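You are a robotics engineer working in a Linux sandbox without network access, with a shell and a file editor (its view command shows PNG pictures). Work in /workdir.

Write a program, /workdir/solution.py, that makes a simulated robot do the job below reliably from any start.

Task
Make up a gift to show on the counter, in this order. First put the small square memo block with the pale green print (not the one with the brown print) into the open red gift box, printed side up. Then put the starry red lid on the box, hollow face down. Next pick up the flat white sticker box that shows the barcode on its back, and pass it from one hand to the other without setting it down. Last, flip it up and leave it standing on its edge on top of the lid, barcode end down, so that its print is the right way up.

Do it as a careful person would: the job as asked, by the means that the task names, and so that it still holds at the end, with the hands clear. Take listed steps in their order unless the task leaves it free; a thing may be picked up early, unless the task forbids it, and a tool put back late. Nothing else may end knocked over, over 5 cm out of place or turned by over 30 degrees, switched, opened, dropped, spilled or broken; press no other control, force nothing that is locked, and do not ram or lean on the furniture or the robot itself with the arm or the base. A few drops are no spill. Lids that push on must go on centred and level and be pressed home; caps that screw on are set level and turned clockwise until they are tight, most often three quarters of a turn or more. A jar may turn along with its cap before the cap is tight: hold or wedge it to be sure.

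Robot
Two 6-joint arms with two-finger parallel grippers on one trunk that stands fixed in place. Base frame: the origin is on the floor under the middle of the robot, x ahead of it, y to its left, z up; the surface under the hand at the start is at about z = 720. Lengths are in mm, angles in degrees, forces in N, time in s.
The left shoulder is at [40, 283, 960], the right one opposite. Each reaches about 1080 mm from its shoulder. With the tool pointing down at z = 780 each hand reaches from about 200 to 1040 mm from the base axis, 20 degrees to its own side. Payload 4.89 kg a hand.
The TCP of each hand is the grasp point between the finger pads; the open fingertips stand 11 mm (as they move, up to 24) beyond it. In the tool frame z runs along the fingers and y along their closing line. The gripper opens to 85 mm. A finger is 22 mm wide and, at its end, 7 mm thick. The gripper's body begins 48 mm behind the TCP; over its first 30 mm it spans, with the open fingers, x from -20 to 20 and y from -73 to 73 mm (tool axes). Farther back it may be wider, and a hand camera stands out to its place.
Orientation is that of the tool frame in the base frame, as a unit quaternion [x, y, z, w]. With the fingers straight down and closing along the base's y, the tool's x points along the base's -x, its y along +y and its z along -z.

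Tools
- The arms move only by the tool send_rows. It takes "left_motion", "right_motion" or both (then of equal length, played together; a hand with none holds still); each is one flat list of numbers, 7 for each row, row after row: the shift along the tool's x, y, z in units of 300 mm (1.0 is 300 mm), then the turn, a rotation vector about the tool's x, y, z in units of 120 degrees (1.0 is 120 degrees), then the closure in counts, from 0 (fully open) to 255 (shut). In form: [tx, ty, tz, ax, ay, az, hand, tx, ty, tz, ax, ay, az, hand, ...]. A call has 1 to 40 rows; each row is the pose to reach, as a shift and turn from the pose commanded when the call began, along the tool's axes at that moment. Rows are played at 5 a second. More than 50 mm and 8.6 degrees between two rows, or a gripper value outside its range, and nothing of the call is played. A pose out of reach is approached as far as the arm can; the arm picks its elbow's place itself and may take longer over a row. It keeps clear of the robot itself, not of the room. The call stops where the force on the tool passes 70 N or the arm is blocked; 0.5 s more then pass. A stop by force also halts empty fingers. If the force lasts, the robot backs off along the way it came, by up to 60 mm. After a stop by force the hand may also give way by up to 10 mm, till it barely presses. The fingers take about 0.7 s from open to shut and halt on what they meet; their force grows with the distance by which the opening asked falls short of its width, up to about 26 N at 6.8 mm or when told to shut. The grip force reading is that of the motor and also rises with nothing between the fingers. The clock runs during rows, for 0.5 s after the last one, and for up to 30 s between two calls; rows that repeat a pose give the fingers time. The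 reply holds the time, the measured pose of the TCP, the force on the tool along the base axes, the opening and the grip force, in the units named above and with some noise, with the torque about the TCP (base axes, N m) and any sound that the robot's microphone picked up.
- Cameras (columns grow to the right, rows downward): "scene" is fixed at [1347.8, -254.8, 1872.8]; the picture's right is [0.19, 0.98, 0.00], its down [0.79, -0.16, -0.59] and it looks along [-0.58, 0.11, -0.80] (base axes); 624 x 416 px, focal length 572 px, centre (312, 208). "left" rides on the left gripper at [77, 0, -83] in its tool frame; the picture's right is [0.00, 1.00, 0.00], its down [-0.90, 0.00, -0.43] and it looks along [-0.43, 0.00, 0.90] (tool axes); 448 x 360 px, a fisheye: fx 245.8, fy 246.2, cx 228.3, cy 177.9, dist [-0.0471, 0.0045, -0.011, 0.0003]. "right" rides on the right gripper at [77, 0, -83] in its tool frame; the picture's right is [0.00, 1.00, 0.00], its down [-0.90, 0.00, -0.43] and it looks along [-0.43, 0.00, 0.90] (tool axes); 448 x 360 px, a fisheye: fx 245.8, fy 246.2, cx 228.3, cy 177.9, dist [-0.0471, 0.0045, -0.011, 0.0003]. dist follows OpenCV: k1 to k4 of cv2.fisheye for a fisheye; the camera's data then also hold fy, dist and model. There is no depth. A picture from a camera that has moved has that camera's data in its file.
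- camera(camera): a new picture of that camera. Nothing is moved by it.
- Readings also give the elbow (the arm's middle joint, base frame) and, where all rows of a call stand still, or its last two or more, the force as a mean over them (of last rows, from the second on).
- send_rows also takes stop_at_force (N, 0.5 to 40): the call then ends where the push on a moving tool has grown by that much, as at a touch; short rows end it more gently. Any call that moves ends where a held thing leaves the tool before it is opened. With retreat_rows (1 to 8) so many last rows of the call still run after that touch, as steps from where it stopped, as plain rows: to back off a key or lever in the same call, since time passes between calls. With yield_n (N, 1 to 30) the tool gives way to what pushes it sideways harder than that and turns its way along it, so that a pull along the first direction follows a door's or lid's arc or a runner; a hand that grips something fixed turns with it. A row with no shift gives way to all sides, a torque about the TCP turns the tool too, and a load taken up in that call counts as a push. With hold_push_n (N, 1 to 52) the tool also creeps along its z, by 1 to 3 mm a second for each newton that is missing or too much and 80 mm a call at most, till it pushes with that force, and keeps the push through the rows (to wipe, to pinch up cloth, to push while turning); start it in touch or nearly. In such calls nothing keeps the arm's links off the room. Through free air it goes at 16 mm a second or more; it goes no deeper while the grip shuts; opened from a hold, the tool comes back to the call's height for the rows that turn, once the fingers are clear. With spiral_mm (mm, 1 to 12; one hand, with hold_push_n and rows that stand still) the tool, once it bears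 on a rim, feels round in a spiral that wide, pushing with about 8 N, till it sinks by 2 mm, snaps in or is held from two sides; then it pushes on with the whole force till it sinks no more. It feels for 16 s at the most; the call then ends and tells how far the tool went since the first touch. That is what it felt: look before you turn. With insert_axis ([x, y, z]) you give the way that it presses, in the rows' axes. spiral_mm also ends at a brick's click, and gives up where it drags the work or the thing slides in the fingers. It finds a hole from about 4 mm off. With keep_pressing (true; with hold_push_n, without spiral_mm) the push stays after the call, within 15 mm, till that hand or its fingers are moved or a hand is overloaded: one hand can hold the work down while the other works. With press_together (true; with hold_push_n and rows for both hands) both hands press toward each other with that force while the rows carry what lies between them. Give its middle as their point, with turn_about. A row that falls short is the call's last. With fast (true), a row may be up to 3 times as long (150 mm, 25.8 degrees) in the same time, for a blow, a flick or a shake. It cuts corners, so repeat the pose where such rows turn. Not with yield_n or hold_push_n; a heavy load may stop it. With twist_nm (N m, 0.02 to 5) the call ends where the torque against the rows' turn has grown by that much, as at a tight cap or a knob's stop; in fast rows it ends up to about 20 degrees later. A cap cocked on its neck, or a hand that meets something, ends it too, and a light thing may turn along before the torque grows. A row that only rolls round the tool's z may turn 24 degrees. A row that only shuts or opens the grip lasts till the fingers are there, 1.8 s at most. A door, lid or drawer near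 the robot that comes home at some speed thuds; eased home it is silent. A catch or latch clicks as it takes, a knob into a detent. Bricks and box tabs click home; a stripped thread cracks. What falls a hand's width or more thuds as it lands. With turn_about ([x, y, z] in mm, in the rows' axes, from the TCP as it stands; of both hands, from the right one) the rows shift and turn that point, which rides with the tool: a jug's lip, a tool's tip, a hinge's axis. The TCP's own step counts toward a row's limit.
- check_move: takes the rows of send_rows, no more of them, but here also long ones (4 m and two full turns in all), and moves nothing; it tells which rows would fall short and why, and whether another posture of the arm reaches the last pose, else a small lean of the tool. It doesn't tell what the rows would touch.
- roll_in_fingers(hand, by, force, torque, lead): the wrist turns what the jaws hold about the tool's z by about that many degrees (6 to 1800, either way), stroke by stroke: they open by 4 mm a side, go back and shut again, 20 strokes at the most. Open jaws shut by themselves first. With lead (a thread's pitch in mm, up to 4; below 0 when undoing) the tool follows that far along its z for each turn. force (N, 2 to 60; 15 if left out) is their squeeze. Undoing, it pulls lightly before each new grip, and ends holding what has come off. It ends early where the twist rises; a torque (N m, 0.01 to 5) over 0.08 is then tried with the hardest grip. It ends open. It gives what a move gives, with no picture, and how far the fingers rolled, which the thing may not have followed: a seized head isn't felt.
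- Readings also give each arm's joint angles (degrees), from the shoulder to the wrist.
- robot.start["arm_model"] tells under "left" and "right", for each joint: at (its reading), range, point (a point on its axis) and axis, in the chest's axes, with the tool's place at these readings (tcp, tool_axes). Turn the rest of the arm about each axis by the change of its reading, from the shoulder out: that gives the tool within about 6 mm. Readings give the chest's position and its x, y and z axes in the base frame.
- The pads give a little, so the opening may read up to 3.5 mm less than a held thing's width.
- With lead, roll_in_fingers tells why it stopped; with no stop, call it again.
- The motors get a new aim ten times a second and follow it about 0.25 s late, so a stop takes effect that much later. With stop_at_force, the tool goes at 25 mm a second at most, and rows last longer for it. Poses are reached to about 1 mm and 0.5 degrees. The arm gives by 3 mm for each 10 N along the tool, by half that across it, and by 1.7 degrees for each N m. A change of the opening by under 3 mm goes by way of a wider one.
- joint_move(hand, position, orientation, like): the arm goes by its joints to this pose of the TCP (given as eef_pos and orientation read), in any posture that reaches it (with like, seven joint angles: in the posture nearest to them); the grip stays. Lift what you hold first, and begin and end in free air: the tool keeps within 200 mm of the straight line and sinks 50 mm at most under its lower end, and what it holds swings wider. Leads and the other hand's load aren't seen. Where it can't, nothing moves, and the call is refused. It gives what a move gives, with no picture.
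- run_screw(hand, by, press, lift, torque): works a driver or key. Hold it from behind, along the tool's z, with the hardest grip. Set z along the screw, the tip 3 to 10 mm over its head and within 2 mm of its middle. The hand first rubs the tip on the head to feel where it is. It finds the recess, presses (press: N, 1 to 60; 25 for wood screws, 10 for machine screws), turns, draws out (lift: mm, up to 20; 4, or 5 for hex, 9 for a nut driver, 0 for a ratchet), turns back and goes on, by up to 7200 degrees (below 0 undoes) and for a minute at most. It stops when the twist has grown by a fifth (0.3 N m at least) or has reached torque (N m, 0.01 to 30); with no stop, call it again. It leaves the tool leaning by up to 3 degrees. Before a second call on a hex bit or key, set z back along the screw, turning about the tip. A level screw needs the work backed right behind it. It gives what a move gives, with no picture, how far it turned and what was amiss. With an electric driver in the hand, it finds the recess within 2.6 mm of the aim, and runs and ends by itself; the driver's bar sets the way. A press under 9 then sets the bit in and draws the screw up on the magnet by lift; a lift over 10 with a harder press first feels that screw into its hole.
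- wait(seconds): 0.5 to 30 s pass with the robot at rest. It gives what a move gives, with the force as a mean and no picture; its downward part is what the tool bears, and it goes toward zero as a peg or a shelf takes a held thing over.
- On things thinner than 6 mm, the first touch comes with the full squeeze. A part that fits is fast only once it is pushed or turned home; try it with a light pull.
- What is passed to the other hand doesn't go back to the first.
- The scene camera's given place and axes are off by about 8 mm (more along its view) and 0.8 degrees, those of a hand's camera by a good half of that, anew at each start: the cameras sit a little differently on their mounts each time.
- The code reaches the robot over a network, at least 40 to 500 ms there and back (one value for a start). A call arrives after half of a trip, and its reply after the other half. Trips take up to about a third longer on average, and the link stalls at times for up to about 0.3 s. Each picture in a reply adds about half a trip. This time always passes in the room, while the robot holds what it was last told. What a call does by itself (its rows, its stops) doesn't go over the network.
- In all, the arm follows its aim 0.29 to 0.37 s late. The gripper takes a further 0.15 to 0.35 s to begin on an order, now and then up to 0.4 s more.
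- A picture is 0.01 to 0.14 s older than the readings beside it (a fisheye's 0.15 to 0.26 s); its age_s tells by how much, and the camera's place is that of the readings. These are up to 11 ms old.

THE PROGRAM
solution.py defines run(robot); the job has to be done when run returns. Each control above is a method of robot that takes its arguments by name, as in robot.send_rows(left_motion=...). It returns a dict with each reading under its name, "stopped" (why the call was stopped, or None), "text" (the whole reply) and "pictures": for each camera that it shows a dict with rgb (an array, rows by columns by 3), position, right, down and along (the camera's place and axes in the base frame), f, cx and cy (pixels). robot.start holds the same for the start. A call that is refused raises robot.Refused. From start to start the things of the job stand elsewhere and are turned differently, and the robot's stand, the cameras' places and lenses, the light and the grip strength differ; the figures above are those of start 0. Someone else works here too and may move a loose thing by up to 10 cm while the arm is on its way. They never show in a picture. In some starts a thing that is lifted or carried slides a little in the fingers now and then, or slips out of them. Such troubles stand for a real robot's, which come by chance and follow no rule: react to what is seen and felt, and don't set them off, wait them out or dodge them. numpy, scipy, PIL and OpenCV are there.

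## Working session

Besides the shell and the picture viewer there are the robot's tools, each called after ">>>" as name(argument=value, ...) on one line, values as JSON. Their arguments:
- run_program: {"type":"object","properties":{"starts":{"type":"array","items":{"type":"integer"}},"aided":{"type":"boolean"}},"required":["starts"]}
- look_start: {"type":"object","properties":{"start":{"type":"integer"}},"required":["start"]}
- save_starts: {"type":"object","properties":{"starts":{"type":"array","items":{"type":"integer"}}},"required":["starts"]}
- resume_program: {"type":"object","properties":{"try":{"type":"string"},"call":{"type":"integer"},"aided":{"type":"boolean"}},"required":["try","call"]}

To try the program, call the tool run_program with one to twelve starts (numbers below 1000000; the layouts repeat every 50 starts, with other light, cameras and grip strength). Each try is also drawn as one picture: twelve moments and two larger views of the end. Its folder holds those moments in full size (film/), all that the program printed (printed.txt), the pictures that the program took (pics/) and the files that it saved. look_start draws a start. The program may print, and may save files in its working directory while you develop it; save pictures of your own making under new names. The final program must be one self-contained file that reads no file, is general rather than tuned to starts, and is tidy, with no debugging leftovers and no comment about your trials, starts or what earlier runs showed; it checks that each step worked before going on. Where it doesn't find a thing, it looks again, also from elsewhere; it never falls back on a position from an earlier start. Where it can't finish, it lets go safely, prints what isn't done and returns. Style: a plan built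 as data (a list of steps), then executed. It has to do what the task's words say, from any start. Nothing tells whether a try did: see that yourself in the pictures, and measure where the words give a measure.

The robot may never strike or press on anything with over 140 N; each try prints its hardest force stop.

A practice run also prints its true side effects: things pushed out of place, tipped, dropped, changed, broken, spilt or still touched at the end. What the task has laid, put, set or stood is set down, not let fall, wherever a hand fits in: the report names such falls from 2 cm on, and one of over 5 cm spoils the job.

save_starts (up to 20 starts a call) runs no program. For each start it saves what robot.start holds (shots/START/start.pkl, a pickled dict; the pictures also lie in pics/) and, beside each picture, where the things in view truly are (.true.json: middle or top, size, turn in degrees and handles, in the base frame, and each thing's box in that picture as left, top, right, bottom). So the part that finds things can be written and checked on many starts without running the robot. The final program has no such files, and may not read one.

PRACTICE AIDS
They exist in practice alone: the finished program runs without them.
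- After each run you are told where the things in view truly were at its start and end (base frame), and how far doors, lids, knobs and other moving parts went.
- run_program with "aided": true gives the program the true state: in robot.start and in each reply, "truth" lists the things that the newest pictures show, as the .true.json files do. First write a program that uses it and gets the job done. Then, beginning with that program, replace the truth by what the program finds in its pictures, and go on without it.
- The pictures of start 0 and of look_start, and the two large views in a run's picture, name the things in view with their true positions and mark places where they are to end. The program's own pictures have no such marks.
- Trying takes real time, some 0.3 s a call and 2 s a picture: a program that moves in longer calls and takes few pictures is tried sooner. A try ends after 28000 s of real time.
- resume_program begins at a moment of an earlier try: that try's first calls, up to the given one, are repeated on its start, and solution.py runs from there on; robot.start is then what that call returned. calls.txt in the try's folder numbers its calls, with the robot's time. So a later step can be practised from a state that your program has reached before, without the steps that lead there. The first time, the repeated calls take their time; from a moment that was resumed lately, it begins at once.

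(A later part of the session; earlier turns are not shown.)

```bash
cd /workdir; cat src/p3_scene.py src/p4_arms.py src/p5_work.py
```

```text
def against_paper(face):
    return face / np.maximum(cv2.morphologyEx(face, cv2.MORPH_CLOSE, np.ones((25, 25), np.uint8)), 1)


def starriness(views, T):
    """The share of a lid's top that small bright spots take."""
    spots = [cv2.morphologyEx(face[..., 1], cv2.MORPH_TOPHAT, np.ones((21, 21), np.uint8)) > 35
             for face in faces_of(views, LID, T, margin=14)]
    return max([0.0] + [mask.mean() for mask in spots])


def darkest_ink(views, T):
    """How dark the darkest print on a memo block's top is, and how far toward brown."""
    inks = [(1.0, 1.0, 1.0)]
    for face in faces_of(views, MEMO, T):
        tones = against_paper(face).reshape(-1, 3)
        inks.append(tones[np.argsort(tones[:, :2].sum(axis=1))[:40]].mean(axis=0))
    r, g, _ = np.mean(inks, axis=0)
    return 1 - g, (r - g) / (1.01 - g)


def barcode_ahead(views, T):
    """Above zero if the sticker box's barcode lies toward T's x, below if the other way."""
    ahead = behind = 0.0
    for face in faces_of(views, STICKER, T):
        ink = 1 - against_paper(face[..., 1])
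        ahead, behind = ahead + ink[107:127, 63:103].mean(), behind + ink[::-1, ::-1][107:127, 63:103].mean()
    return (ahead - behind) / (ahead + behind + 0.04)


def looks_right(views, name, T):
    if name == MEMO:
        darkness, brownness = darkest_ink(views, T)
        return darkness > 0.03 and brownness < 0.07
    if name == LID:
        return starriness(views, T) > 0.07
    return name == BOX or abs(barcode_ahead(views, T)) > 0.15


def counter_edge(views):
    """The counter's near edge: its x on the base's y = 0 line and its slope."""
    grid = plan_grid((380, 760, -450, 350), COUNTER, 2.0)
    bright, seen = plan_view(views, grid, lambda v: np.log(v.rgb[..., 0] + 20))
    step = np.clip(bright[4:] - bright[:-4], -0.3, 0.3) * seen[4:] * seen[:-4]
    ys = grid[0, :, 1]
    best = (-np.inf, 0.0, 0.0)
    for slope in np.tan(np.radians(np.arange(-12, 12.1, 0.5))):
        rows = np.arange(len(step))[:, None] + slope * ys / 2
        lines = ndimage.map_coordinates(step, [rows, np.indices(rows.shape)[1]], order=1).mean(axis=1)
        lines = ndimage.gaussian_filter1d(lines, 1.0)
        best = max(best, (lines.max(), grid[lines.argmax() + 2, 0, 0], slope))
    if best[0] < 0.08:
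        raise Trouble("the counter's edge is not seen")
    return pose([best[1], 0, COUNTER], turn(Z, -np.degrees(np.arctan(best[2]))))


# ------------------------------------------------------------------------- the clutter


def spread_by(mask, pixels):
    return cv2.dilate(mask.astype(np.uint8), np.ones((pixels, pixels), np.uint8)) > 0


def open_ground(view, things, edge):
    """For each pixel, the height down to which its ray is known to be free."""
    r, g, b = np.moveaxis(view.rgb, -1, 0)
    wooden = (r > 0.9 * g) & (b < 0.96 * g) & (g > 40) & (view.redness < 0.12) & (view.clear > 0)
    shade = 125 * np.log(cv2.GaussianBlur(view.rgb, (0, 0), 0.8) + 30)
    slopes = [np.int16(cv2.Sobel(shade, -1, *order)) for order in ((1, 0), (0, 1))]
    smooth = wooden & ~spread_by(cv2.Canny(*slopes, 20, 50, L2gradient=True), 3)
    patches, count = ndimage.label(ndimage.binary_opening(smooth, np.ones((3, 3))))
    cells = view.read(patches.astype(np.float32), np.round(view.project(plan_grid(AREA, COUNTER, 8.0))))
    areas = np.bincount(cells.astype(int).ravel(), minlength=count + 1) * 8.0**2
    bare = spread_by((areas > 180.0**2)[patches] & (patches > 0), 5)

    floor = np.zeros(np.add(bare.shape, 2), bool)
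    pixels = np.round(view.project(carried(edge, plan_grid((-500, 10, -900, 900), 0, 3.0)))).astype(int)
    floor[tuple(np.clip(pixels[..., ::-1] + 1, 0, np.add(bare.shape, 1)).T)] = True
    bare |= spread_by(floor[1:-1, 1:-1], 5) & wooden

    ground = np.where(bare, COUNTER, np.inf).astype(np.float32)
    for name, T in things.items():
        rim = carried(T, np.array(list(product((-0.53, 0, 0.53), repeat=3))) * SIZE[name])
        mask = cv2.fillConvexPoly(np.zeros_like(view.clear), cv2.convexHull(np.int32(view.project(rim))), 1)
        inside = mask * view.clear > 0
        ground[inside] = np.minimum(ground[inside], rim[:, 2].max())
    return cv2.morphologyEx(ground, cv2.MORPH_OPEN, np.ones((5, 5), np.uint8))


class Clutter:
    """Whatever else stands on the counter: the space through which no picture sees it bare."""

    VOXEL = 7.0
    HEIGHT = 290.0
    OVERHANG = 0.2

    def __init__(self, views, things, edge):
        grounds = [open_ground(view, things, edge) for view in views]

        def free_rays(grid):
            return sum(cv2.remap(ground, np.float32(view.project(grid)), None, cv2.INTER_NEAREST,
                                 borderValue=np.inf) <= grid[..., 2] for view, ground in zip(views, grounds))

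        base = plan_grid(AREA, COUNTER + 10, self.VOXEL)
        rays = sum(view.read(view.clear, view.project(base)) for view in views)
        feet = (free_rays(base) < 0.25 * rays) & (carried(inverse(edge), base)[..., 0] > 0)
        for name, T in things.items():
            feet &= (np.abs(carried(inverse(T), base)[..., :2]) > SIZE[name][:2] / 2 + 8).any(axis=-1)
        feet = ndimage.binary_opening(feet, np.ones((3, 3)))
        aside = ndimage.distance_transform_edt(~feet) * self.VOXEL
        layers = [feet] + [(free_rays(base + Z * rise) == 0) & (aside <= self.OVERHANG * rise)
                           for rise in np.arange(self.VOXEL, self.HEIGHT, self.VOXEL)]
        full = np.stack(layers + [np.zeros_like(feet)] * 12, axis=-1)
        labels, _ = ndimage.label(full)
        full &= np.isin(labels, labels[..., 0])
        self.origin = base[0, 0]
        self.field = self.VOXEL * np.float32(np.where(
            full, 0.5 - ndimage.distance_transform_edt(full), ndimage.distance_transform_edt(~full) - 0.5))

    def distance(self, points):
        index = (points - self.origin) / self.VOXEL
        inside = np.clip(index, 0, np.array(self.field.shape) - 1)
        distance = ndimage.map_coordinates(self.field, np.moveaxis(inside, -1, 0), order=1)
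        return np.where(distance > 0, np.hypot(distance, self.VOXEL * np.linalg.norm(index - inside, axis=-1)), distance)


# ------------------------------------------------------------------------------ motion

CAMERAS = (*HANDS, "scene")
MOST_ROWS = 40
FINE = np.linspace(0, 1, 600)


def paced(paths, mm, degrees):
    """Rows along finely sampled paths, at most `mm` and `degrees` apart, easing in and out."""
    strides = []
    for path in paths.values():
        turns = Rotation.from_matrix(np.swapaxes(path[:-1, :3, :3], 1, 2) @ path[1:, :3, :3]).magnitude()
        strides += [np.linalg.norm(np.diff(place(path), axis=0), axis=1) / mm, np.degrees(turns) / degrees]
    progress = np.concatenate([[0], np.cumsum(np.max(strides, axis=0) + 1e-9)])
    rows = np.arange(1, int(progress[-1]) + 4)
    reached = np.cumsum(np.minimum(np.minimum(rows, rows[::-1]), 3))
    picks = np.searchsorted(progress, progress[-1] * reached / reached[-1]).clip(0, len(progress) - 1)
    return {hand: path[picks] for hand, path in paths.items()}


class Arms:
    """The robot's arms and cameras, driven in the base frame."""

    def __init__(self, robot):
        self.robot, self.reading = robot, robot.start
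        self.asked = dict.fromkeys(HANDS, JAW)
        self.mounts = {camera: np.zeros(6) for camera in CAMERAS}

    def tool(self, hand):
        axes = Rotation.from_quat(self.reading[f"{hand}_orientation"]).as_matrix()
        return pose(self.reading[f"{hand}_eef_pos"], axes)

    def opening(self, hand):
        return float(np.clip(self.reading[f"{hand}_gripper_width"], 0, JAW))

    def wrench(self, about):
        """The force on both tools together, and its moment (N mm) about a point."""
        self.reading = reading = self.robot.wait(seconds=0.6)
        forces = {hand: np.array(reading.get(f"{hand}_mean force", reading[f"{hand}_contact_force"])) for hand in HANDS}
        moments = [1000 * np.array(reading[f"{hand}_moment"]) + np.cross(place(self.tool(hand)) - about, force)
                   for hand, force in forces.items()]
        return np.concatenate([sum(forces.values()), sum(moments)])

    def balls(self, hand):
        return body_balls(hand, joints(hand, self.tool(hand)), self.opening(hand))

    def play(self, paths, **options):
        """Plays rows of tool poses. Tells whether they ended at the touch that was asked for."""
        bases = {hand: self.tool(hand) for hand in paths}
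        for first in range(0, len(next(iter(paths.values()))), MOST_ROWS):
            motions = {}
            for hand, path in paths.items():
                part = path[first:first + MOST_ROWS]
                steps = inverse(bases[hand]) @ part
                turns = Rotation.from_matrix(steps[:, :3, :3]).as_rotvec(degrees=True)
                closure = np.full(len(part), round(3 * (JAW - self.asked[hand])))
                motions[f"{hand}_motion"] = np.column_stack([place(steps) / 300, turns / 120, closure]).ravel().tolist()
                bases[hand] = part[-1]
            self.reading = self.robot.send_rows(**motions, **options)
            if self.reading["stopped"]:
                if "stop_at_force" in options and "as was asked" in self.reading["stopped"]:
                    return True
                raise Trouble(self.reading["stopped"])
        return False

    def move(self, goals, mm=40.0, degrees=7.5, **options):
        """Moves in straight lines, `mm` a row at most."""
        paths = {hand: between(self.tool(hand), goal, FINE) for hand, goal in goals.items()}
        return self.play(paced(paths, mm, degrees), **options)

    def stay(self, hands, rows, **options):
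        self.play({hand: np.repeat(self.tool(hand)[None], rows, axis=0) for hand in hands}, **options)

    def grip(self, hand, opening):
        self.asked[hand] = opening
        self.stay([hand], 1)

    def look(self, cameras, cover=()):
        """New pictures; `cover` is what else but the arms may be in the way."""
        self.reading = self.robot.wait(seconds=0.5)
        cover = np.concatenate([self.balls(hand) for hand in HANDS] + list(cover))
        return [View(camera, self.robot.camera(camera=camera)["pictures"][camera], self.mounts, cover)
                for camera in cameras]


# ---------------------------------------------------------------------------- planning

NEVER = 100.0
TRUNK = (pose([45, 0, 770]), [250, 1080, 70]), (pose([0, 0, 700]), [160, 160, 1400])
PARKED = {hand: pose(MIRROR[hand] * [430, 400, 1080], DOWN) for hand in HANDS}
# Where the left hand looks from (x, y, z, turn, lean); the right hand mirrors it.
SURVEY = [
    (560, 230, 1130, 0, 15), (780, 480, 1140, 0, 10), (800, 160, 1100, 0, 10),
    (740, 170, 1100, 80, 0), (720, 330, 1120, -70, 10), (790, 200, 1070, -150, 0),
]


def strain_of(room):
    """Zero where there is room enough (one or more), NEVER where there is none."""
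    return np.clip(1 - room, 0, 2) ** 2 + NEVER * (room < 0)


class Scene:
    """Where everything is, and how tight a place or a posture would be."""

    def __init__(self, things, edge, clutter):
        self.things, self.edge, self.clutter = things, edge, clutter

    def crowding(self, balls, without=()):
        centres, radii = balls[..., :3], balls[..., 3]
        blocks = (nudged(self.edge, [500, 0, -500, 0, 0, 0]), [1000, 3000, 1000]), *TRUNK
        distances = [distance_to_block(centres, *block) for block in blocks]
        distances += [distance_to_thing(centres, name, T) for name, T in self.things.items() if name not in without]
        room = ((np.min(distances, axis=0) - radii) / (1 + radii / 2)).min(axis=-1)
        gap = (self.clutter.distance(centres) - radii).min(axis=-1)
        return strain_of(room) + 2 * np.maximum(1 - gap / 20, 0) ** 2

    def strain(self, hand, T, opening, without=(), beside=None):
        """How near tool poses bring the arm to its limits, the room and the balls `beside` it."""
        q = joints(hand, T)
        strain = strain_of(joint_room(q) / 12)
        able = strain < NEVER
        balls = body_balls(hand, q[able], np.broadcast_to(opening, able.shape)[able])
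        extra = self.crowding(balls, without) + strain_of(room_between(balls[:, GRIPPER], balls[:, LONG_LINKS]))
        if beside is not None:
            extra += strain_of(room_between(balls, beside))
        strain[able] += extra
        return strain

    def snugness(self, name, T):
        """The crowding of a thing itself, a little above these poses."""
        return self.crowding(moved_balls(shifted(T, 8 * Z), thing_balls(name)), [name])


def path_by_joints(hand, A, B, shares):
    start, end = joints(hand, A), joints(hand, B)
    return arm_frames(hand, start + np.multiply.outer(shares, end - start))[0]


def route_through(hand, ways, by_joints, shares):
    legs = [between(A, B, shares) for A, B in zip(ways, ways[1:])]
    if by_joints:
        legs[1:-1] = [path_by_joints(hand, A, B, shares) for A, B in zip(ways[1:-2], ways[2:-1])]
    return np.concatenate(legs)


def search(views, name, area, others, on=COUNTER, strict=True):
    """The pose of the thing lying at that height within the area, or None."""
    def taken(T):
        return any(other != name and np.linalg.norm(place(T) - place(at)) < 50 for other, at in others.items())

    fits = [fit_thing(views, name, T) for T in rough_places(views, name, area, on) if not taken(T)]
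    fits = [fit for fit in fits if (fit.sure or not strict) and looks_right(views, name, fit.pose)]
    if not fits:
        return None
    T = max(fits, key=lambda fit: fit.support).pose
    return nudged(T, [0, 0, 0, 0, 0, 180]) if name == STICKER and barcode_ahead(views, T) < 0 else T


def make_out(views, overview):
    """Finds the things, calibrates the cameras on them and returns the scene."""
    for strict, names in ((False, (LID, BOX, STICKER)), (True, (LID, BOX, STICKER, MEMO))):
        things = {}
        for name in names:
            T = search(views, name, AREA, things, strict=strict)
            if T is not None:
                things[name] = T
            elif strict:
                raise Trouble(f"the {name} is not found")
        if things:
            calibrate(views, things, HANDS, (3, 2) if strict else (9, 5, 3, 2))
    calibrate(views + overview, things, ["scene"], (16, 9, 5, 3, 2))
    edge = counter_edge(views)
    return Scene(things, edge, Clutter(views + overview, things, edge))
```

```bash
cd /workdir; cat src/p6_moves.py src/p7_worker.py
```

```text
# ------------------------------------------------------------------------------- holds

FINGER_WIDTH, FINGER_THICKNESS = 22.0, 7.0
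RISE = 75.0


@dataclass
class Holds:
    """Ways to hold a thing: for each hand in it, tool poses in the thing's frame and openings."""

    name: str
    grips: dict
    openings: dict

    @classmethod
    def of(cls, name, ways):
        """From a list of {hand: (grip, opening)}."""
        return cls(name, *({hand: np.array([way[hand][i] for way in ways]) for hand in ways[0]} for i in (0, 1)))

    def __getitem__(self, which):
        return Holds(self.name, *({hand: values[which] for hand, values in part.items()}
                                  for part in (self.grips, self.openings)))

    def way(self, index):
        return {hand: (self.grips[hand][index], self.openings[hand][index]) for hand in self.grips}

    def strain(self, scene, poses):
        """The strain of each hold (rows) with the thing at each of the poses (columns)."""
        tools = {hand: poses @ grips[:, None] for hand, grips in self.grips.items()}
        strain = sum(scene.strain(hand, T, self.openings[hand][:, None], [self.name]) for hand, T in tools.items())
        if len(tools) == 2:
            rows, columns = np.nonzero(strain < NEVER)
            both = [body_balls(hand, joints(hand, T[rows, columns]), self.openings[hand][rows])
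                    for hand, T in tools.items()]
            strain[rows, columns] += strain_of(room_between(*both))
        return strain

    def lifting_strain(self, scene, poses):
        return np.maximum(self.strain(scene, poses), self.strain(scene, shifted(poses, RISE * Z)))

    def backed(self, distance):
        return Holds(self.name, {hand: backed(T, distance) for hand, T in self.grips.items()}, self.openings)


def tip_corners(axes, opening):
    """The fingertips' outer corners, from the TCP."""
    return np.array([(x * FINGER_WIDTH / 2, y * (opening / 2 + FINGER_THICKNESS), fingertip(opening))
                     for x, y in product((-1, 1), repeat=2)]) @ axes.T


def memo_holds(hand):
    """Grips on two sides of the memo block, the tool leaning about the line of closing."""
    ways = []
    for side, lean in product(range(0, 360, 90), range(-48, 49, 12)):
        axes = turn(Z, side) @ turn(Y, lean) @ DOWN
        height = 4 - SIZE[MEMO][2] / 2 - tip_corners(axes, SIZE[MEMO][0])[:, 2].min()
        ways.append({hand: (pose(-8 * axes[:, 2] * [1, 1, 0] + height * Z, axes), SIZE[MEMO][0] + 10)})
    return Holds.of(MEMO, ways)


def top_holds(name, hand):
    """Both fingertips set on the middle of the thing's top."""
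    opening, ways = min(60.0, SIZE[name][1] - 30), []
    for side, lean in product(range(0, 360, 15), (0, -15, 15, -30, 30)):
        axes = turn(Z, side) @ turn(Y, lean) @ DOWN
        tips = tip_corners(axes, opening)
        touch = tips[tips[:, 2] < tips[:, 2].min() + 0.5].mean(axis=0)
        ways.append({hand: (pose(Z * SIZE[name][2] / 2 - touch, axes), opening)})
    return Holds.of(name, ways)


def lid_grip(side, lean, tilt, roll, opening, gap):
    """Fingertips against the middle of a wall, the tool leaning outward and tilting along it."""
    axes = turn(X, tilt) @ turn(Y, lean) @ turn(Z, roll) @ DOWN
    tips = tip_corners(axes, opening)
    touch = tips[tips[:, 0] < tips[:, 0].min() + 0.5].mean(axis=0)
    wall = np.abs(turn(Z, side) @ X) @ SIZE[LID] / 2
    height = max(3 - SIZE[LID][2] / 2 - tips[:, 2].min(), -touch[2])
    return pose(axes=turn(Z, side)) @ pose([wall + gap - touch[0], -touch[1], height], axes), opening


def lid_holds(gap):
    """One hand bears on a wall with open fingers, the other opposite it with open or shut ones."""
    broad = [(lean, 0, 0, JAW) for lean in (26, 18, 34)]
    narrow = [(14, tilt, roll, 0.0) for tilt in (-15, 15, -30, 30, -45, 45) for roll in (-90, 90)]
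    styles = [*product(broad, broad), *product(broad, narrow), *product(narrow, broad)]
    return Holds.of(LID, [{"left": lid_grip(side, *left, gap), "right": lid_grip(side + 180, *right, gap)}
                          for left, right in styles for side in range(0, 360, 90)])


def sticker_holds(hand):
    """Pinches round the sticker box's rim, the tool lying in its plane."""
    ways = []
    for side, along, slant, flip in product(range(0, 360, 90), (0, -21, 21, -42, 42), range(-45, 46, 15), (-1, 1)):
        out = turn(Z, side) @ X
        z = turn(Z, slant) @ -out
        position = out * (np.abs(out) @ SIZE[STICKER] / 2 - (15 if side % 180 == 0 else 9)) + along * np.cross(Z, out)
        ways.append({hand: (tool_pose(position, flip * np.cross(Z, z), z), 44.0)})
    return Holds.of(STICKER, ways)


# ------------------------------------------------------------------------------ places


def free_spots(scene, name, count=160):
    """Poses spread over the open counter where the thing could be set down."""
    shares = np.outer(np.arange(1, 6 * count), [0.8191725, 0.6710436, 0.5497005]) % 1
    spots = scene.edge @ pose(shares * [260, 700, 0] + [SIZE[name][0] * 0.6 + 15, -420, SIZE[name][2] / 2],
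                              turn(Z, 360 * shares[:, 2]))
    padded = moved_balls(shifted(spots, 25 * Z), thing_balls(name) + [0, 0, 0, 8])
    return spots[scene.crowding(padded, [name]) < 0.3][:count]


def places_in_box(scene):
    """Poses of the memo block on the box's floor."""
    floor = WALL + SIZE[MEMO][2] / 2 - SIZE[BOX][2] / 2
    return np.array([scene.things[BOX] @ pose([0, aside, floor], turn(Z, side + skew))
                     for aside, skew, side in product((0, -7, 7), (0, -10, 10), range(0, 360, 90))])


LID_ON_BOX = pose([0, 0, (SIZE[BOX][2] - SIZE[LID][2]) / 2 + WALL])


def seats_on_box(scene):
    return scene.things[BOX] @ LID_ON_BOX @ pose(axes=turn(Z, np.array([0, 180])))


def standing_on(T, height):
    """Poses of the sticker box on its barcode end, at a height over T, and how far across T each is."""
    yaws = np.arange(0, 360, 15)
    poses = T @ pose([0, 0, height + SIZE[STICKER][0] / 2], turn(Z, yaws) @ turn(Y, 90))
    return poses, 1.5 * np.cos(np.radians(yaws)) ** 8


def stands_on_lid(scene):
    return standing_on(scene.things[LID], SIZE[LID][2] / 2)


def slid(scene, name, offsets):
    """The thing's poses after sliding by these offsets, and how tight the way there is."""
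    T = scene.things[name]
    sweep = shifted(T, np.multiply.outer(np.linspace(0.1, 1, 10), offsets))
    return sweep[-1], np.maximum(scene.snugness(name, sweep).max(axis=0) - scene.snugness(name, T), 0)


# -------------------------------------------------------------- choosing the next move

AGAIN = 3.0
TOO_TIGHT = 40.0


@dataclass
class Move:
    """Take a thing with one of the holds and bring it to the target."""

    strain: float
    kind: str
    holds: Holds
    index: int
    target: np.ndarray


def best_moves(table, kind, holds, targets, count=1):
    cells = zip(*np.unravel_index(np.argsort(table, axis=None, kind="stable")[:count], table.shape))
    return [Move(table[row, column], kind, holds, row, targets[column]) for row, column in cells]


def slides(scene, name, targets, faults):
    """For each hand, the best way to draw the thing over the counter to one of the targets."""
    start, moves = scene.things[name], []
    order = np.argsort(faults)[:8]
    targets, faults = targets[order], faults[order]
    for hand in HANDS:
        holds = top_holds(name, hand)
        lines = holds.grips[hand][:, :3, 1] @ start[:3, :3].T
        askew = (lines @ unit(place(targets) - place(start)).T) ** 2 + (1 + holds.grips[hand][:, 2:3, 2])
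        table = holds.lifting_strain(scene, start[None]) + holds.lifting_strain(scene, targets) + 2 * askew + faults
        moves += best_moves(table, "slide", holds, targets)
    return moves


def ways_to(scene, holds, goals, faults=0.0):
    """Moves toward the goals: straight there, to a spot to change hold at, or a slide first."""
    name, start = holds.name, scene.things[holds.name]
    firsts = holds.lifting_strain(scene, start[None])
    ends = holds.lifting_strain(scene, goals) + faults
    moves = best_moves(firsts + ends, "put", holds, goals, 12)
    if moves[0].strain < AGAIN / 2:
        return moves
    takers, finishers = (np.argsort(strains.min(axis=1), kind="stable")[:24] for strains in (firsts, ends))
    last = ends.min(axis=1, keepdims=True)

    spots = free_spots(scene, name)
    onward = (holds[finishers].lifting_strain(scene, spots) + last[finishers]).min(axis=0)
    detour = sum(np.linalg.norm(place(spots) - place(T), axis=-1) for T in (start, goals[0])) / 500
    table = firsts[takers] + holds[takers].lifting_strain(scene, spots) + onward + detour + AGAIN
    moves += best_moves(table, "shift", holds[takers], spots, 12)

    offsets = np.array([turn(Z, angle) @ X * far for far, angle in product((40, 80, 130), range(0, 360, 30))])
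    targets, tight = slid(scene, name, offsets)
    inside = carried(inverse(scene.edge), place(targets))[:, 0] > SIZE[name][0] / 2
    onward = (holds.lifting_strain(scene, targets) + np.minimum(last, last.min() + AGAIN + 1)).min(axis=0)
    return moves + slides(scene, name, targets, onward + tight + NEVER * ~inside + AGAIN
                          + np.linalg.norm(offsets, axis=1) / 300)


def easiest(moves, what):
    move = min(moves, key=lambda move: move.strain)
    if move.strain > TOO_TIGHT:
        raise Trouble(f"no way to {what}")
    return move


# -------------------------------------------------------------------------- the worker

HOVER = 110.0
SQUEEZE = {"hold_push_n": 16, "press_together": True}


class Worker:
    """Keeps track of the things and brings the hands to them.

    `loads` gives, for each hand that holds something, its name and its pose in the tool's frame.
    """

    def __init__(self, robot):
        self.arms = Arms(robot)
        self.scene = None
        self.loads = {}
        self.lost = set()
        self.surveys = 0
        self.closed = False
        self.receiver = None

    # What the hands hold.

    def holder(self, name):
        return next((hand for hand, (held, _) in self.loads.items() if held == name), None)

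    def load_pose(self, hand):
        return self.arms.tool(hand) @ self.loads[hand][1]

    def load_balls(self, hand, tools):
        name, seat = self.loads[hand]
        return moved_balls(tools @ seat, thing_balls(name))

    def obstacle(self, hand):
        """The balls of an arm and of what it holds."""
        loads = [self.load_balls(hand, self.arms.tool(hand))] if hand in self.loads else []
        return np.concatenate([self.arms.balls(hand), *loads])

    def take(self, hand, name, T):
        self.loads[hand] = name, inverse(self.arms.tool(hand)) @ T
        self.scene.things.pop(name, None)

    def leave(self, hand):
        name = self.loads[hand][0]
        self.scene.things[name] = self.load_pose(hand)
        del self.loads[hand]

    def gripping(self, hand, name):
        return abs(self.arms.opening(hand) - (SIZE[MEMO][0] if name == MEMO else SIZE[name][2]) + 1) < 4.5

    def check_grip(self, hand):
        name = self.loads[hand][0]
        if not self.gripping(hand, name):
            raise Trouble(f"the {name} is not in the {hand} hand")

    def grasp(self, hand, name, T):
        self.arms.grip(hand, SIZE[MEMO][0] - 12 if name == MEMO else 0.0)
        self.arms.stay([hand], 2)
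        if not self.gripping(hand, name):
            raise Trouble(f"the {hand} hand missed the {name}")
        self.take(hand, name, T)

    # Moving.

    def travel(self, hand, goal, opening=None):
        """Takes the hand to the goal by the freest of several routes."""
        arms, scene = self.arms, self.scene
        start, beside = arms.tool(hand), self.obstacle(OTHER[hand])
        width = arms.opening(hand) if opening is None else opening
        options = []
        for first, last, by_joints, via in product((0, 80, 180, 300), (0, 80, 180, 300), (0, 1), (0, 1)):
            ways = [start, shifted(start, first * Z), *[PARKED[hand]] * via, shifted(goal, last * Z), goal]
            route = route_through(hand, ways, by_joints, np.linspace(0, 1, 16))
            strain = scene.strain(hand, route, width, beside=beside)
            if hand in self.loads:
                balls = self.load_balls(hand, route)
                strain += scene.crowding(balls) + strain_of(room_between(balls, beside))
            swings = np.abs(np.diff(joints(hand, route), axis=0)).max(axis=1)
            worst = max(strain.max() - max(strain[0], strain[-1]), 0) + NEVER * (swings.max() > 45)
            tilting = by_joints * (hand in self.loads)
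            options.append((worst + strain.mean() + swings.sum() / 400 + tilting, worst, ways, by_joints))
        _, worst, ways, by_joints = min(options, key=lambda option: option[0])
        if worst > TOO_TIGHT:
            raise Trouble(f"no free way for the {hand} hand")
        if opening is not None:
            arms.asked[hand] = opening
        speeds = (25, 5) if hand in self.loads else (42, 7.5)
        arms.play(paced({hand: route_through(hand, ways, by_joints, FINE)}, *speeds))
        distance, angle = apart(arms.tool(hand), goal)
        if distance > 8 or angle > 4:
            raise Trouble(f"the {hand} hand fell short")
        if hand in self.loads:
            self.check_grip(hand)

    def park(self, *hands):
        for hand in hands:
            if max(apart(self.arms.tool(hand), PARKED[hand])) > 10:
                self.travel(hand, PARKED[hand], JAW)

    def feel_way(self, goals, mm=5.0):
        """A slow straight move that should meet nothing; at a touch it goes back."""
        starts = {hand: self.arms.tool(hand) for hand in goals}
        if self.arms.move(goals, mm, 2.0, stop_at_force=5):
            self.arms.move(starts, 15)
            raise Trouble("a hand met something on its way")

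    def touch_down(self, hand, goal, early, force=3):
        """Goes down until the hand or its load bears; tells how far above the goal that was."""
        arms, start = self.arms, self.arms.tool(hand)
        touched = (arms.move({hand: shifted(goal, 7 * Z)}, 5.0, 2.0, stop_at_force=force + 1)
                   or arms.move({hand: shifted(goal, -9 * Z)}, 1.5, 1.0, stop_at_force=force))
        height = place(arms.tool(hand))[2] - place(goal)[2]
        if not touched or height > early:
            arms.move({hand: start}, 15)
            raise Trouble(f"the {hand} hand found no footing where it was expected")
        return height

    def withdraw(self, hand, distance=70.0):
        """Opens an empty hand a little and draws it out of where it is."""
        arms, start = self.arms, self.arms.tool(hand)
        ways = [unit(a * Z - b * start[:3, 2]) * distance for a, b in ((0, 1), (1, 1), (1, 0))]
        paths = np.array([shifted(start, np.outer(np.linspace(0.1, 1, 10), way)) for way in ways])
        strains = self.scene.strain(hand, paths, arms.opening(hand), beside=self.obstacle(OTHER[hand]))
        arms.move({hand: paths[strains.sum(axis=1).argmin(), -1]}, 12)

    # Looking.

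    def look(self, cameras):
        return self.arms.look(cameras, [self.load_balls(hand, self.arms.tool(hand)) for hand in self.loads])

    def survey_views(self):
        """Pictures from high over the counter, from other places at each call."""
        arms, views = self.arms, []
        offset = turn(Z, 130 * self.surveys) @ [35, 0, 20] * min(self.surveys, 1)
        self.surveys += 1
        arms.asked = dict.fromkeys(HANDS, JAW)
        arms.move({hand: pose([*place(arms.tool(hand))[:2], 1100], arms.tool(hand)[:3, :3]) for hand in HANDS})
        stations = [{hand: pose(m * np.add(position, offset), turn(Z, m[1] * yaw) @ turn(Y, -lean) @ DOWN)
                     for hand, m in MIRROR.items()} for *position, yaw, lean in SURVEY]
        for goals in [*stations, PARKED]:
            paths = {hand: path_by_joints(hand, arms.tool(hand), goals[hand], FINE) for hand in HANDS}
            arms.play(paced(paths, 42, 7.5))
            views += self.look(["scene"] if goals is PARKED else HANDS)
        return views[:-1], views[-1:]

    def go_look(self, hand, T, distance=290.0):
        """Brings the hand's camera to where it faces the broad side of a thing at T."""
        axes = np.array([turn(Z, yaw) @ turn(Y, -lean) @ DOWN
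                         for yaw, lean in product(range(0, 360, 20), (-30, -10, 10, 30, 45))])
        sight = axes @ unit(np.array([-0.2, 0, 1]))
        tools = pose(place(T) - distance * sight - axes @ CAMERA, axes)
        strain = self.scene.strain(hand, tools, JAW, beside=self.obstacle(OTHER[hand]))
        swing = np.abs(joints(hand, tools) - joints(hand, self.arms.tool(hand))).max(axis=-1)
        self.travel(hand, tools[np.argmin(strain + 4 * (1 - np.abs(sight @ T[:3, 2])) + swing / 150)], JAW)

    def locate(self, name, views, area=None):
        """Updates the thing's pose from these pictures; tells whether they show it."""
        things = self.scene.things
        x, y, z = place(things[name])
        fit = fit_thing(views, name, things[name])
        others = {other: T for other, T in things.items() if other not in self.lost and not self.closed}
        T = fit.pose if fit.sure and name not in self.lost else search(
            views, name, area or (x - 250, x + 250, y - 250, y + 250), others, z - SIZE[name][2] / 2)
        if T is None:
            return False
        things[name] = T
        self.lost.discard(name)
        if name == LID and self.closed:
            things[BOX] = T @ inverse(LID_ON_BOX)
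        return True

    def notice_moves(self, views):
        for name, T in list(self.scene.things.items()):
            if not (name == BOX and self.closed) and judge(views, name, T).refuted:
                self.locate(name, views)

    def glance(self, name, hands):
        """Looks at a thing again; tells whether it is still about where it was."""
        before, views = self.scene.things[name], self.look([*hands, "scene"])
        seen = self.locate(name, views[:-1])
        self.notice_moves(views)
        if not seen and not self.locate(name, views):
            self.lost.add(name)
            raise Trouble(f"the {name} is not where it was")
        distance, angle = apart(before, self.scene.things[name])
        return distance < 8 and angle < 5

    def find_lost(self):
        """Seeks what is lost, first near where it was, then all over the counter."""
        free = [hand for hand in HANDS if hand not in self.loads]
        for name in list(self.lost):
            views = []
            for hand in free:
                self.go_look(hand, self.scene.things[name], 380)
                views += self.look([hand])
                self.park(hand)
            views += self.look(["scene"])
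            self.notice_moves(views)
            if self.locate(name, views) or self.locate(name, views, AREA):
                continue
            if self.loads or not self.locate(name, self.survey_views()[0], AREA):
                raise Trouble(f"the {name} is not found")

    def follow_load(self, hand, cameras):
        """Measures how the load has slid between the fingers."""
        name = self.loads[hand][0]
        fit = fit_thing(self.arms.look(cameras), name, self.load_pose(hand), reaches=(20, 12, 6, 3, 2))
        if fit.sure:
            self.take(hand, name, fit.pose)
        return fit.sure

    # Handling that several steps share.

    def slide(self, move):
        """Draws a thing over the counter with the fingertips pressed on its top."""
        name, things = move.holds.name, self.scene.things
        (hand, (grip, opening)), = move.holds.way(move.index).items()
        self.park(OTHER[hand])
        self.travel(hand, backed(things[name] @ grip, HOVER), opening)
        if not self.glance(name, [hand]):
            return
        self.arms.move({hand: shifted(things[name] @ grip, 25 * Z)}, 20)
        self.touch_down(hand, things[name] @ grip, 8)
        way = (place(move.target) - place(things[name])) * [1, 1, 0]
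        self.arms.move({hand: shifted(self.arms.tool(hand), way)}, 5, hold_push_n=5)
        things[name] = shifted(things[name], 0.95 * way)
        self.arms.move({hand: shifted(self.arms.tool(hand), 20 * Z)}, 8)
        self.arms.move({hand: backed(self.arms.tool(hand), HOVER - 20)}, 25)
        self.glance(name, [hand])

    def best_place(self, hand, places, faults, opening):
        name, seat = self.loads[hand]
        holds = Holds.of(name, [{hand: (inverse(seat), opening)}])
        table = holds.lifting_strain(self.scene, places) + faults
        return best_moves(table, "put", holds, places)[0]

    def set_down(self, hand, target, opening, early):
        """Lowers the load onto what is under it, lets go and withdraws."""
        self.touch_down(hand, target @ inverse(self.loads[hand][1]), early)
        self.check_grip(hand)
        self.leave(hand)
        self.arms.grip(hand, opening)
        self.withdraw(hand, 95)

    def recover(self):
        """After trouble: notes what has slipped away, and gets empty hands into the open."""
        for hand, (name, _) in list(self.loads.items()):
            if name == LID or not self.gripping(hand, name):
                x, y, _ = place(self.load_pose(hand))
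                yaw = heading(self.load_pose(hand))
                del self.loads[hand]
                if self.holder(name) is None:
                    self.scene.things[name] = lying(name, x, y, yaw)
                    self.lost.add(name)
        for hand in HANDS:
            if hand not in self.loads and place(self.arms.tool(hand))[2] < 1000:
                self.arms.grip(hand, min(JAW, self.arms.opening(hand) + 20))
                self.withdraw(hand)
```

```bash
cd /workdir; cat src/p8_steps.py
```

```text
# --------------------------------------------------------------------------- the steps


def survey(work):
    work.scene = make_out(*work.survey_views())


def scene_is_known(work):
    return work.scene is not None


def pick_up_memo(work):
    scene = work.scene
    places = places_in_box(scene)
    faults = scene.snugness(MEMO, places)
    move = easiest([move for hand in HANDS for move in ways_to(scene, memo_holds(hand), places, faults)],
                   "take the memo block")
    if move.kind == "slide":
        return work.slide(move)
    (hand, (grip, _)), = move.holds.way(move.index).items()
    work.park(OTHER[hand])
    work.travel(hand, backed(scene.things[MEMO] @ grip, HOVER), JAW)
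    if work.glance(MEMO, [hand]):
        work.arms.move({hand: backed(scene.things[MEMO] @ grip, 35)}, 20)
        work.feel_way({hand: scene.things[MEMO] @ grip})
        work.grasp(hand, MEMO, scene.things[MEMO])
        work.arms.move({hand: shifted(work.arms.tool(hand), RISE * Z)}, 15)
        work.check_grip(hand)


def pack_memo(work):
    scene, opening = work.scene, SIZE[MEMO][0] + 9
    if work.holder(MEMO) is None:
        pick_up_memo(work)
    hand = work.holder(MEMO)
    if hand is None:
        return

    def best_place():
        places = places_in_box(scene)
        return work.best_place(hand, places, scene.snugness(MEMO, places), opening)

    def go_over(target):
        work.travel(hand, shifted(target, (RISE + 10) * Z) @ inverse(work.loads[hand][1]))

    move = best_place()
    if move.strain > AGAIN * 3:
        move = work.best_place(hand, free_spots(scene, MEMO), 0.0, JAW)
        go_over(move.target)
        return work.set_down(hand, move.target, JAW, 20)
    go_over(move.target)
    if work.glance(BOX, [hand]):
        target = min(places_in_box(scene), key=lambda T: sum(apart(T, move.target)))
        work.arms.move({hand: shifted(target, RISE * Z) @ inverse(work.loads[hand][1])}, 10)
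        work.set_down(hand, target, opening, 20)


def memo_is_packed(work):
    """Whether the memo block lies in the box with its green print up."""
    things = work.scene.things
    if MEMO not in things or (MEMO not in work.lost and distance_to_block(place(things[MEMO]), things[BOX], SIZE[BOX]) > 0):
        return False
    hand = min(HANDS, key=lambda hand: np.linalg.norm(place(work.arms.tool(hand)) - place(things[BOX])))
    work.go_look(hand, things[BOX])
    views = work.look([hand])
    work.locate(BOX, views)
    x, y, _ = place(things[BOX])
    T = search(views, MEMO, (x - 110, x + 110, y - 110, y + 110), {}, COUNTER + WALL)
    if T is None or distance_to_block(place(T), things[BOX], SIZE[BOX]) > 0:
        work.lost.add(MEMO)
        return False
    del things[MEMO]
    work.lost.discard(MEMO)
    return True


def lid_route(scene, holds, start, target):
    """The freest way to carry the lid to just over the target: its strain and its corners."""
    options = []
    for height, nearer in product((RISE, RISE + 25, RISE + 60), (0, 60, 130)):
        ends = [pose([*place(T)[:2], COUNTER + SIZE[LID][2] / 2 + height], turn(Z, heading(T))) for T in (start, target)]
        ways = [start, ends[0], shifted(between(*ends, 0.5), -nearer * X), ends[1], shifted(target, 28 * Z)]
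        route = np.concatenate([between(A, B, np.linspace(0, 1, 10)) for A, B in zip(ways[1:3], ways[2:4])])
        strain = holds.strain(scene, route)[0] + scene.crowding(moved_balls(route, thing_balls(LID)), [LID])
        jumps = max(np.abs(np.diff(joints(hand, route @ grips[0]), axis=0)).max() for hand, grips in holds.grips.items())
        options.append((strain.max() + NEVER * (jumps > 45) + (height + nearer - RISE) / 150, ways))
    return min(options, key=lambda option: option[0])


def held_lid(work):
    return between(*(work.load_pose(hand) for hand in HANDS), 0.5)


def carry_lid(work, target, mm=4.0):
    """Carries the lid between the hands, a few rows at a time, as long as it stays there."""
    arms = work.arms
    while True:
        lid = held_lid(work)
        seats = {hand: inverse(lid) @ arms.tool(hand) for hand in HANDS}
        distance = max(np.linalg.norm(place(target @ seat) - place(lid @ seat)) for seat in seats.values())
        rows = int(max(distance / mm, apart(lid, target)[1] / 2)) + 2
        path = between(lid, target, np.arange(1, rows + 1) / rows)[:10]
        arms.play({hand: path @ seat for hand, seat in seats.items()}, **SQUEEZE)
        if apart(*(work.load_pose(hand) for hand in HANDS))[0] > 6:
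            raise Trouble("the lid slipped from between the hands")
        if apart(held_lid(work), path[-1])[0] > 8:
            raise Trouble("the lid cannot be carried further")
        if rows <= len(path):
            return


def squeeze_lid(work, move):
    """Takes the lid between the hands; tells whether it was still where it was planned for."""
    arms, things = work.arms, work.scene.things
    way = move.holds.way(move.index)
    for hand in sorted(HANDS, key=lambda hand: np.linalg.norm(place(arms.tool(hand)) - place(things[LID]))):
        work.travel(hand, shifted(things[LID], RISE * Z) @ way[hand][0], way[hand][1])
    if not work.glance(LID, HANDS):
        return False
    lid = things[LID]
    arms.move({hand: shifted(lid, 30 * Z) @ grip for hand, (grip, _) in way.items()}, 15)
    work.feel_way({hand: lid @ grip for hand, (grip, _) in way.items()})
    across = unit((place(lid @ way["left"][0]) - place(lid @ way["right"][0])) @ lid[:3, :3])
    across = lid[:3, :3] @ np.round(across * [1, 1, 0])
    inward = {"left": -across, "right": across}
    arms.move({hand: shifted(lid @ grip, (LID_GAP - 0.5) * inward[hand]) for hand, (grip, _) in way.items()}, 2.5)
    arms.stay(HANDS, 8, **SQUEEZE)
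    views = work.look(HANDS)
    fit = fit_thing(views, LID, lid, reaches=(14, 7, 3, 2))
    LOG("squeezed", err(fit.pose, lid), fit, [err(shifted(arms.tool(h) @ inverse(way[h][0]), -LID_GAP * inward[h]), lid) for h in HANDS])
    for hand in HANDS:
        work.take(hand, LID, fit.pose if fit.sure else lid)
    work.across = inverse(lid)[:3, :3] @ across
    return True


def release_lid(work):
    arms, lid = work.arms, held_lid(work)
    across = lid[:3, :3] @ work.across
    for hand in HANDS:
        del work.loads[hand]
    work.scene.things[LID] = lid
    arms.move({hand: shifted(arms.tool(hand), (LID_GAP + 3) * MIRROR[hand][1] * across) for hand in HANDS}, 3)
    arms.move({hand: shifted(arms.tool(hand), RISE * Z) for hand in HANDS}, 15)


def follow_lid(work, views):
    fit = fit_thing(views, LID, held_lid(work), np.array([10, 10, 2, 2, 2, 3.0]), (20, 10, 5, 3, 2))
    LOG("in hand", err(fit.pose, held_lid(work)), fit)
    if fit.sure:
        for hand in HANDS:
            work.take(hand, LID, fit.pose)


def ease_over_rim(work, seat):
    """Lowers the lid past the box's rim, edging toward the side where it bears on it."""
    depth = SIZE[LID][2] - WALL
    for _ in range(7):
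        carry_lid(work, shifted(seat, (depth + 4) * Z), 2)
        carry_lid(work, shifted(seat, (depth + 3) * Z), 1)
        free = work.arms.wrench(place(seat))
        carry_lid(work, shifted(seat, (depth - 4) * Z), 1)
        load = work.arms.wrench(place(seat)) - free
        LOG("rim", load.round(1), err(held_lid(work), seat))
        if load[2] < 3.5:
            return seat
        seat = shifted(seat, 1.7 * unit(np.array([-load[4], load[3], 0])))
    carry_lid(work, shifted(seat, (depth + 10) * Z), 2)
    return None


LID_GAP = 8.0


def close_box(work):
    scene = work.scene
    views = []
    for hand in HANDS:
        work.go_look(hand, scene.things[BOX], 260)
        views += work.look([hand])
        work.park(hand)
    if not work.locate(BOX, views):
        work.lost.add(BOX)
        raise Trouble("the gift box is not where it was")
    start = scene.things[LID]
    moves = ways_to(scene, lid_holds(LID_GAP), seats_on_box(scene))
    for move in moves:
        if move.kind != "slide" and move.strain < TOO_TIGHT:
            move.strain += lid_route(scene, move.holds[[move.index]], start, move.target)[0] / 2
    move = easiest(moves, "bring the lid to the box")
    if move.kind == "slide":
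        return work.slide(move)
    if not squeeze_lid(work, move):
        return
    for way in lid_route(scene, move.holds[[move.index]], held_lid(work), move.target)[1][1:]:
        carry_lid(work, way)
    target = move.target
    if move.kind == "put":
        views = work.arms.look(HANDS)
        follow_lid(work, views)
        work.notice_moves(work.look(["scene"]))
        target = ease_over_rim(work, min(seats_on_box(scene), key=lambda T: apart(T, move.target)[1]))
        if target is None:
            raise Trouble("the lid does not go over the rim")
    carry_lid(work, shifted(target, 3 * Z), 2)
    carry_lid(work, shifted(target, -1.5 * Z), 1)
    release_lid(work)
    scene.things[LID] = target
    work.closed = move.kind == "put"


def lid_is_on(work):
    if work.closed:
        box = work.scene.things[BOX]
        work.glance(LID, HANDS)
        LOG("lid on", err(work.scene.things[LID], box @ LID_ON_BOX))
    return work.closed


def press_lid(work):
    scene = work.scene
    lid = scene.things[LID]
    moves = []
    for hand in HANDS:
        holds = top_holds(LID, hand)
        upright = 1 + holds.grips[hand][:, 2:3, 2]
        swing = np.abs(joints(hand, lid @ holds.grips[hand]) - joints(hand, work.arms.tool(hand))).max(axis=-1)
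        moves += best_moves(holds.lifting_strain(scene, lid[None]) + 3 * upright + swing[:, None] / 300, "press", holds, lid[None])
    move = easiest(moves, "press the lid")
    (hand, (grip, opening)), = move.holds.way(move.index).items()
    work.park(OTHER[hand])
    work.travel(hand, backed(lid @ grip, HOVER), opening)
    if work.glance(LID, [hand]):
        goal = scene.things[LID] @ grip
        work.arms.move({hand: shifted(goal, 30 * Z)}, 20)
        work.touch_down(hand, goal, 22)
        work.arms.stay([hand], 8, hold_push_n=12)
        work.proud = place(work.arms.tool(hand))[2] - place(goal)[2]
        LOG("proud", work.proud)
        work.withdraw(hand, 90)


def lid_is_home(work):
    return abs(work.proud) < 3.5


def pinch_strain(scene, holds, poses):
    return np.max([holds.lifting_strain(scene, poses), holds.backed(PINCH_APPROACH).strain(scene, poses)], axis=0)


PINCH_APPROACH = 65.0
OVER_EDGE = 21.0


def standing_faults(scene, holds):
    """For each pinch, the strain of the best way to stand the sticker box on the lid with it."""
    (grips,) = holds.grips.values()
    stands, faults = stands_on_lid(scene)
    lever = (place(grips)[:, 1] / 60) ** 2 + 2 * (np.maximum(place(grips)[:, 0] + 55, 0) / 60) ** 2
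    return (pinch_strain(scene, holds, stands) + faults).min(axis=1) + lever


def pick_up_sticker(work):
    """Slides the sticker box till it stands out over the counter's edge, and pinches it there."""
    scene, arms = work.scene, work.arms
    sticker = scene.things[STICKER]
    inside = carried(inverse(scene.edge), place(sticker)[None])[0, 0]
    offsets = np.array([scene.edge[:3, :3] @ [OVER_EDGE - inside, aside, 0] for aside in range(-400, 401, 40)])
    targets, tight = slid(scene, STICKER, offsets)
    moves, onward = [], []
    for hand in [work.receiver] if work.receiver else HANDS:
        holds = sticker_holds(hand)
        (grips,) = holds.grips.values()
        faults = standing_faults(scene, holds) if work.receiver else 0.6 * (place(grips)[:, 0] < -50) * np.exp(-(place(grips)[:, 1] / 35) ** 2)
        if inside < OVER_EDGE + 10:
            moves += best_moves(pinch_strain(scene, holds, sticker[None]) + faults[:, None], "pinch", holds, sticker[None])
        onward.append((pinch_strain(scene, holds, targets) + faults[:, None]).min(axis=0))
    moves += slides(scene, STICKER, targets, np.min(onward, axis=0) + tight + np.linalg.norm(offsets, axis=1) / 150 + AGAIN)
    move = easiest(moves, "take the sticker box")
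    if move.kind == "slide":
        return work.slide(move)
    (hand, (grip, opening)), = move.holds.way(move.index).items()
    work.park(OTHER[hand])
    work.travel(hand, backed(sticker @ grip, PINCH_APPROACH), opening)
    work.go_look(OTHER[hand], sticker, 330)
    if work.glance(STICKER, [OTHER[hand]]):
        work.park(OTHER[hand])
        arms.move({hand: backed(scene.things[STICKER] @ grip, PINCH_APPROACH - 10)}, 10)
        work.feel_way({hand: scene.things[STICKER] @ grip})
        work.grasp(hand, STICKER, scene.things[STICKER])
        arms.move({hand: shifted(arms.tool(hand), 50 * Z)}, 10)
        work.check_grip(hand)


def sticker_is_held(work):
    return work.holder(STICKER) is not None


def choose_meeting(work, giver, poses):
    """The best of these poses to pass the sticker box at, and the other hand's pinch."""
    scene, taker = work.scene, OTHER[giver]
    offer = inverse(work.loads[giver][1])
    holds = sticker_holds(taker)
    faults = standing_faults(scene, holds)
    usable = np.argsort(faults)[:60]
    pairs = Holds.of(STICKER, [{giver: (offer, 44.0), **holds.way(index)} for index in usable])
    own = scene.strain(giver, poses @ offer, 44.0) + scene.crowding(moved_balls(poses, thing_balls(STICKER)))
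    poses = poses[np.argsort(own + (place(poses)[:, 2] - COUNTER) / 1000)[:120]]
    table = np.maximum(pairs.strain(scene, poses), pairs.backed(PINCH_APPROACH).strain(scene, poses))
    table += faults[usable, None] + scene.crowding(moved_balls(poses, thing_balls(STICKER))) + (place(poses)[:, 2] - COUNTER) / 200
    return easiest(best_moves(table, "pass", pairs, poses), "pass the sticker box")


def pass_sticker(work):
    scene, arms = work.scene, work.arms
    if not sticker_is_held(work):
        return pick_up_sticker(work)
    giver = work.holder(STICKER)
    taker = OTHER[giver]
    poses = np.array([scene.edge @ pose([x, y, z], turn(Z, yaw)) for x, y, z, yaw in product(
        (50, 100, 160), range(-200, 201, 50), (110, 150, 200), range(0, 360, 15))])
    move = choose_meeting(work, giver, poses)
    work.travel(giver, move.target @ inverse(work.loads[giver][1]))
    work.go_look(taker, work.load_pose(giver), 330)
    if not work.follow_load(giver, [taker]):
        raise Trouble("the sticker box is not seen in the hand")
    move = choose_meeting(work, giver, work.load_pose(giver)[None])
    grip, opening = move.holds.way(move.index)[taker]
    work.travel(taker, backed(move.target @ grip, PINCH_APPROACH), opening)
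    work.check_grip(giver)
    work.feel_way({taker: move.target @ grip})
    work.grasp(taker, STICKER, work.load_pose(giver))
    work.receiver = taker
    del work.loads[giver]
    arms.grip(giver, opening)
    arms.move({giver: backed(arms.tool(giver), PINCH_APPROACH)}, 12)


def sticker_is_passed(work):
    return work.receiver in work.loads and work.gripping(work.receiver, STICKER)


def stand_sticker(work):
    scene = work.scene
    if not sticker_is_held(work):
        return pick_up_sticker(work)
    hand = work.holder(STICKER)
    other = OTHER[hand]
    work.park(other)

    def best_stand():
        return easiest([work.best_place(hand, *stands_on_lid(scene), 44.0)], "stand the sticker box on the lid").target

    def over(target, height):
        return shifted(target, height * Z) @ inverse(work.loads[hand][1])

    target = best_stand()
    work.travel(hand, over(target, 45))
    work.go_look(other, shifted(target, 0 * Z), 340)
    if not work.glance(LID, [other]):
        return
    seen = work.follow_load(hand, [other])
    LOG("upright seen", seen, err(work.load_pose(hand), shifted(target, 45 * Z)))
    work.arms.move({hand: over(target, 35)}, 8, 3)
    work.set_down(hand, target, 44.0, 20)


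def sticker_stands(work):
    things = work.scene.things
    if STICKER not in things or things[STICKER][2, 0] > -0.9:
        return False
    work.park(work.receiver)
    views = work.look(CAMERAS)
    upright = pose(place(things[STICKER]), things[STICKER][:3, :3])
    fit = fit_thing(views, STICKER, upright, np.array([3, 10, 10, 5, 1, 3.0]))
    LOG("stands", err(fit.pose, upright), fit)
    return fit.sure


def clear_hands(work):
    work.park(*HANDS)


def hands_are_clear(work):
    return all(apart(work.arms.tool(hand), PARKED[hand])[0] < 20 for hand in HANDS)


# ---------------------------------------------------------------------------- the plan


@dataclass
class Step:
    """`act` is gone through, `goes` times at most, until `done` holds."""

    title: str
    act: Callable
    done: Callable
    goes: int


PLAN = [
    Step("find the things on the counter", survey, scene_is_known, 3),
    Step("put the memo block into the gift box", pack_memo, memo_is_packed, 9),
    Step("put the lid on the gift box", close_box, lid_is_on, 9),
    Step("press the lid home", press_lid, lid_is_home, 3),
    Step("pick up the sticker box", pick_up_sticker, sticker_is_held, 9),
    Step("pass the sticker box to the other hand", pass_sticker, sticker_is_passed, 9),
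    Step("stand the sticker box on the lid", stand_sticker, sticker_stands, 9),
    Step("take the hands away", clear_hands, hands_are_clear, 3),
]


def carry_out(step, work, troubles):
    troubled = False
    for _ in range(step.goes):
        try:
            if troubled and work.scene:
                work.recover()
                if step.done(work):
                    return True
            troubled = False
            if work.scene:
                work.find_lost()
            step.act(work)
            if step.done(work):
                return True
        except troubles as trouble:
            print(f"{step.title}: {trouble}")
            troubled = True
    return False


def run(robot):
    work, troubles = Worker(robot), (Trouble, robot.Refused)
    for index, step in enumerate(PLAN):
        if not carry_out(step, work, troubles):
            print("Not done:", "; ".join(step.title for step in PLAN[index:]))
            return
    print("The gift is made up.")
```

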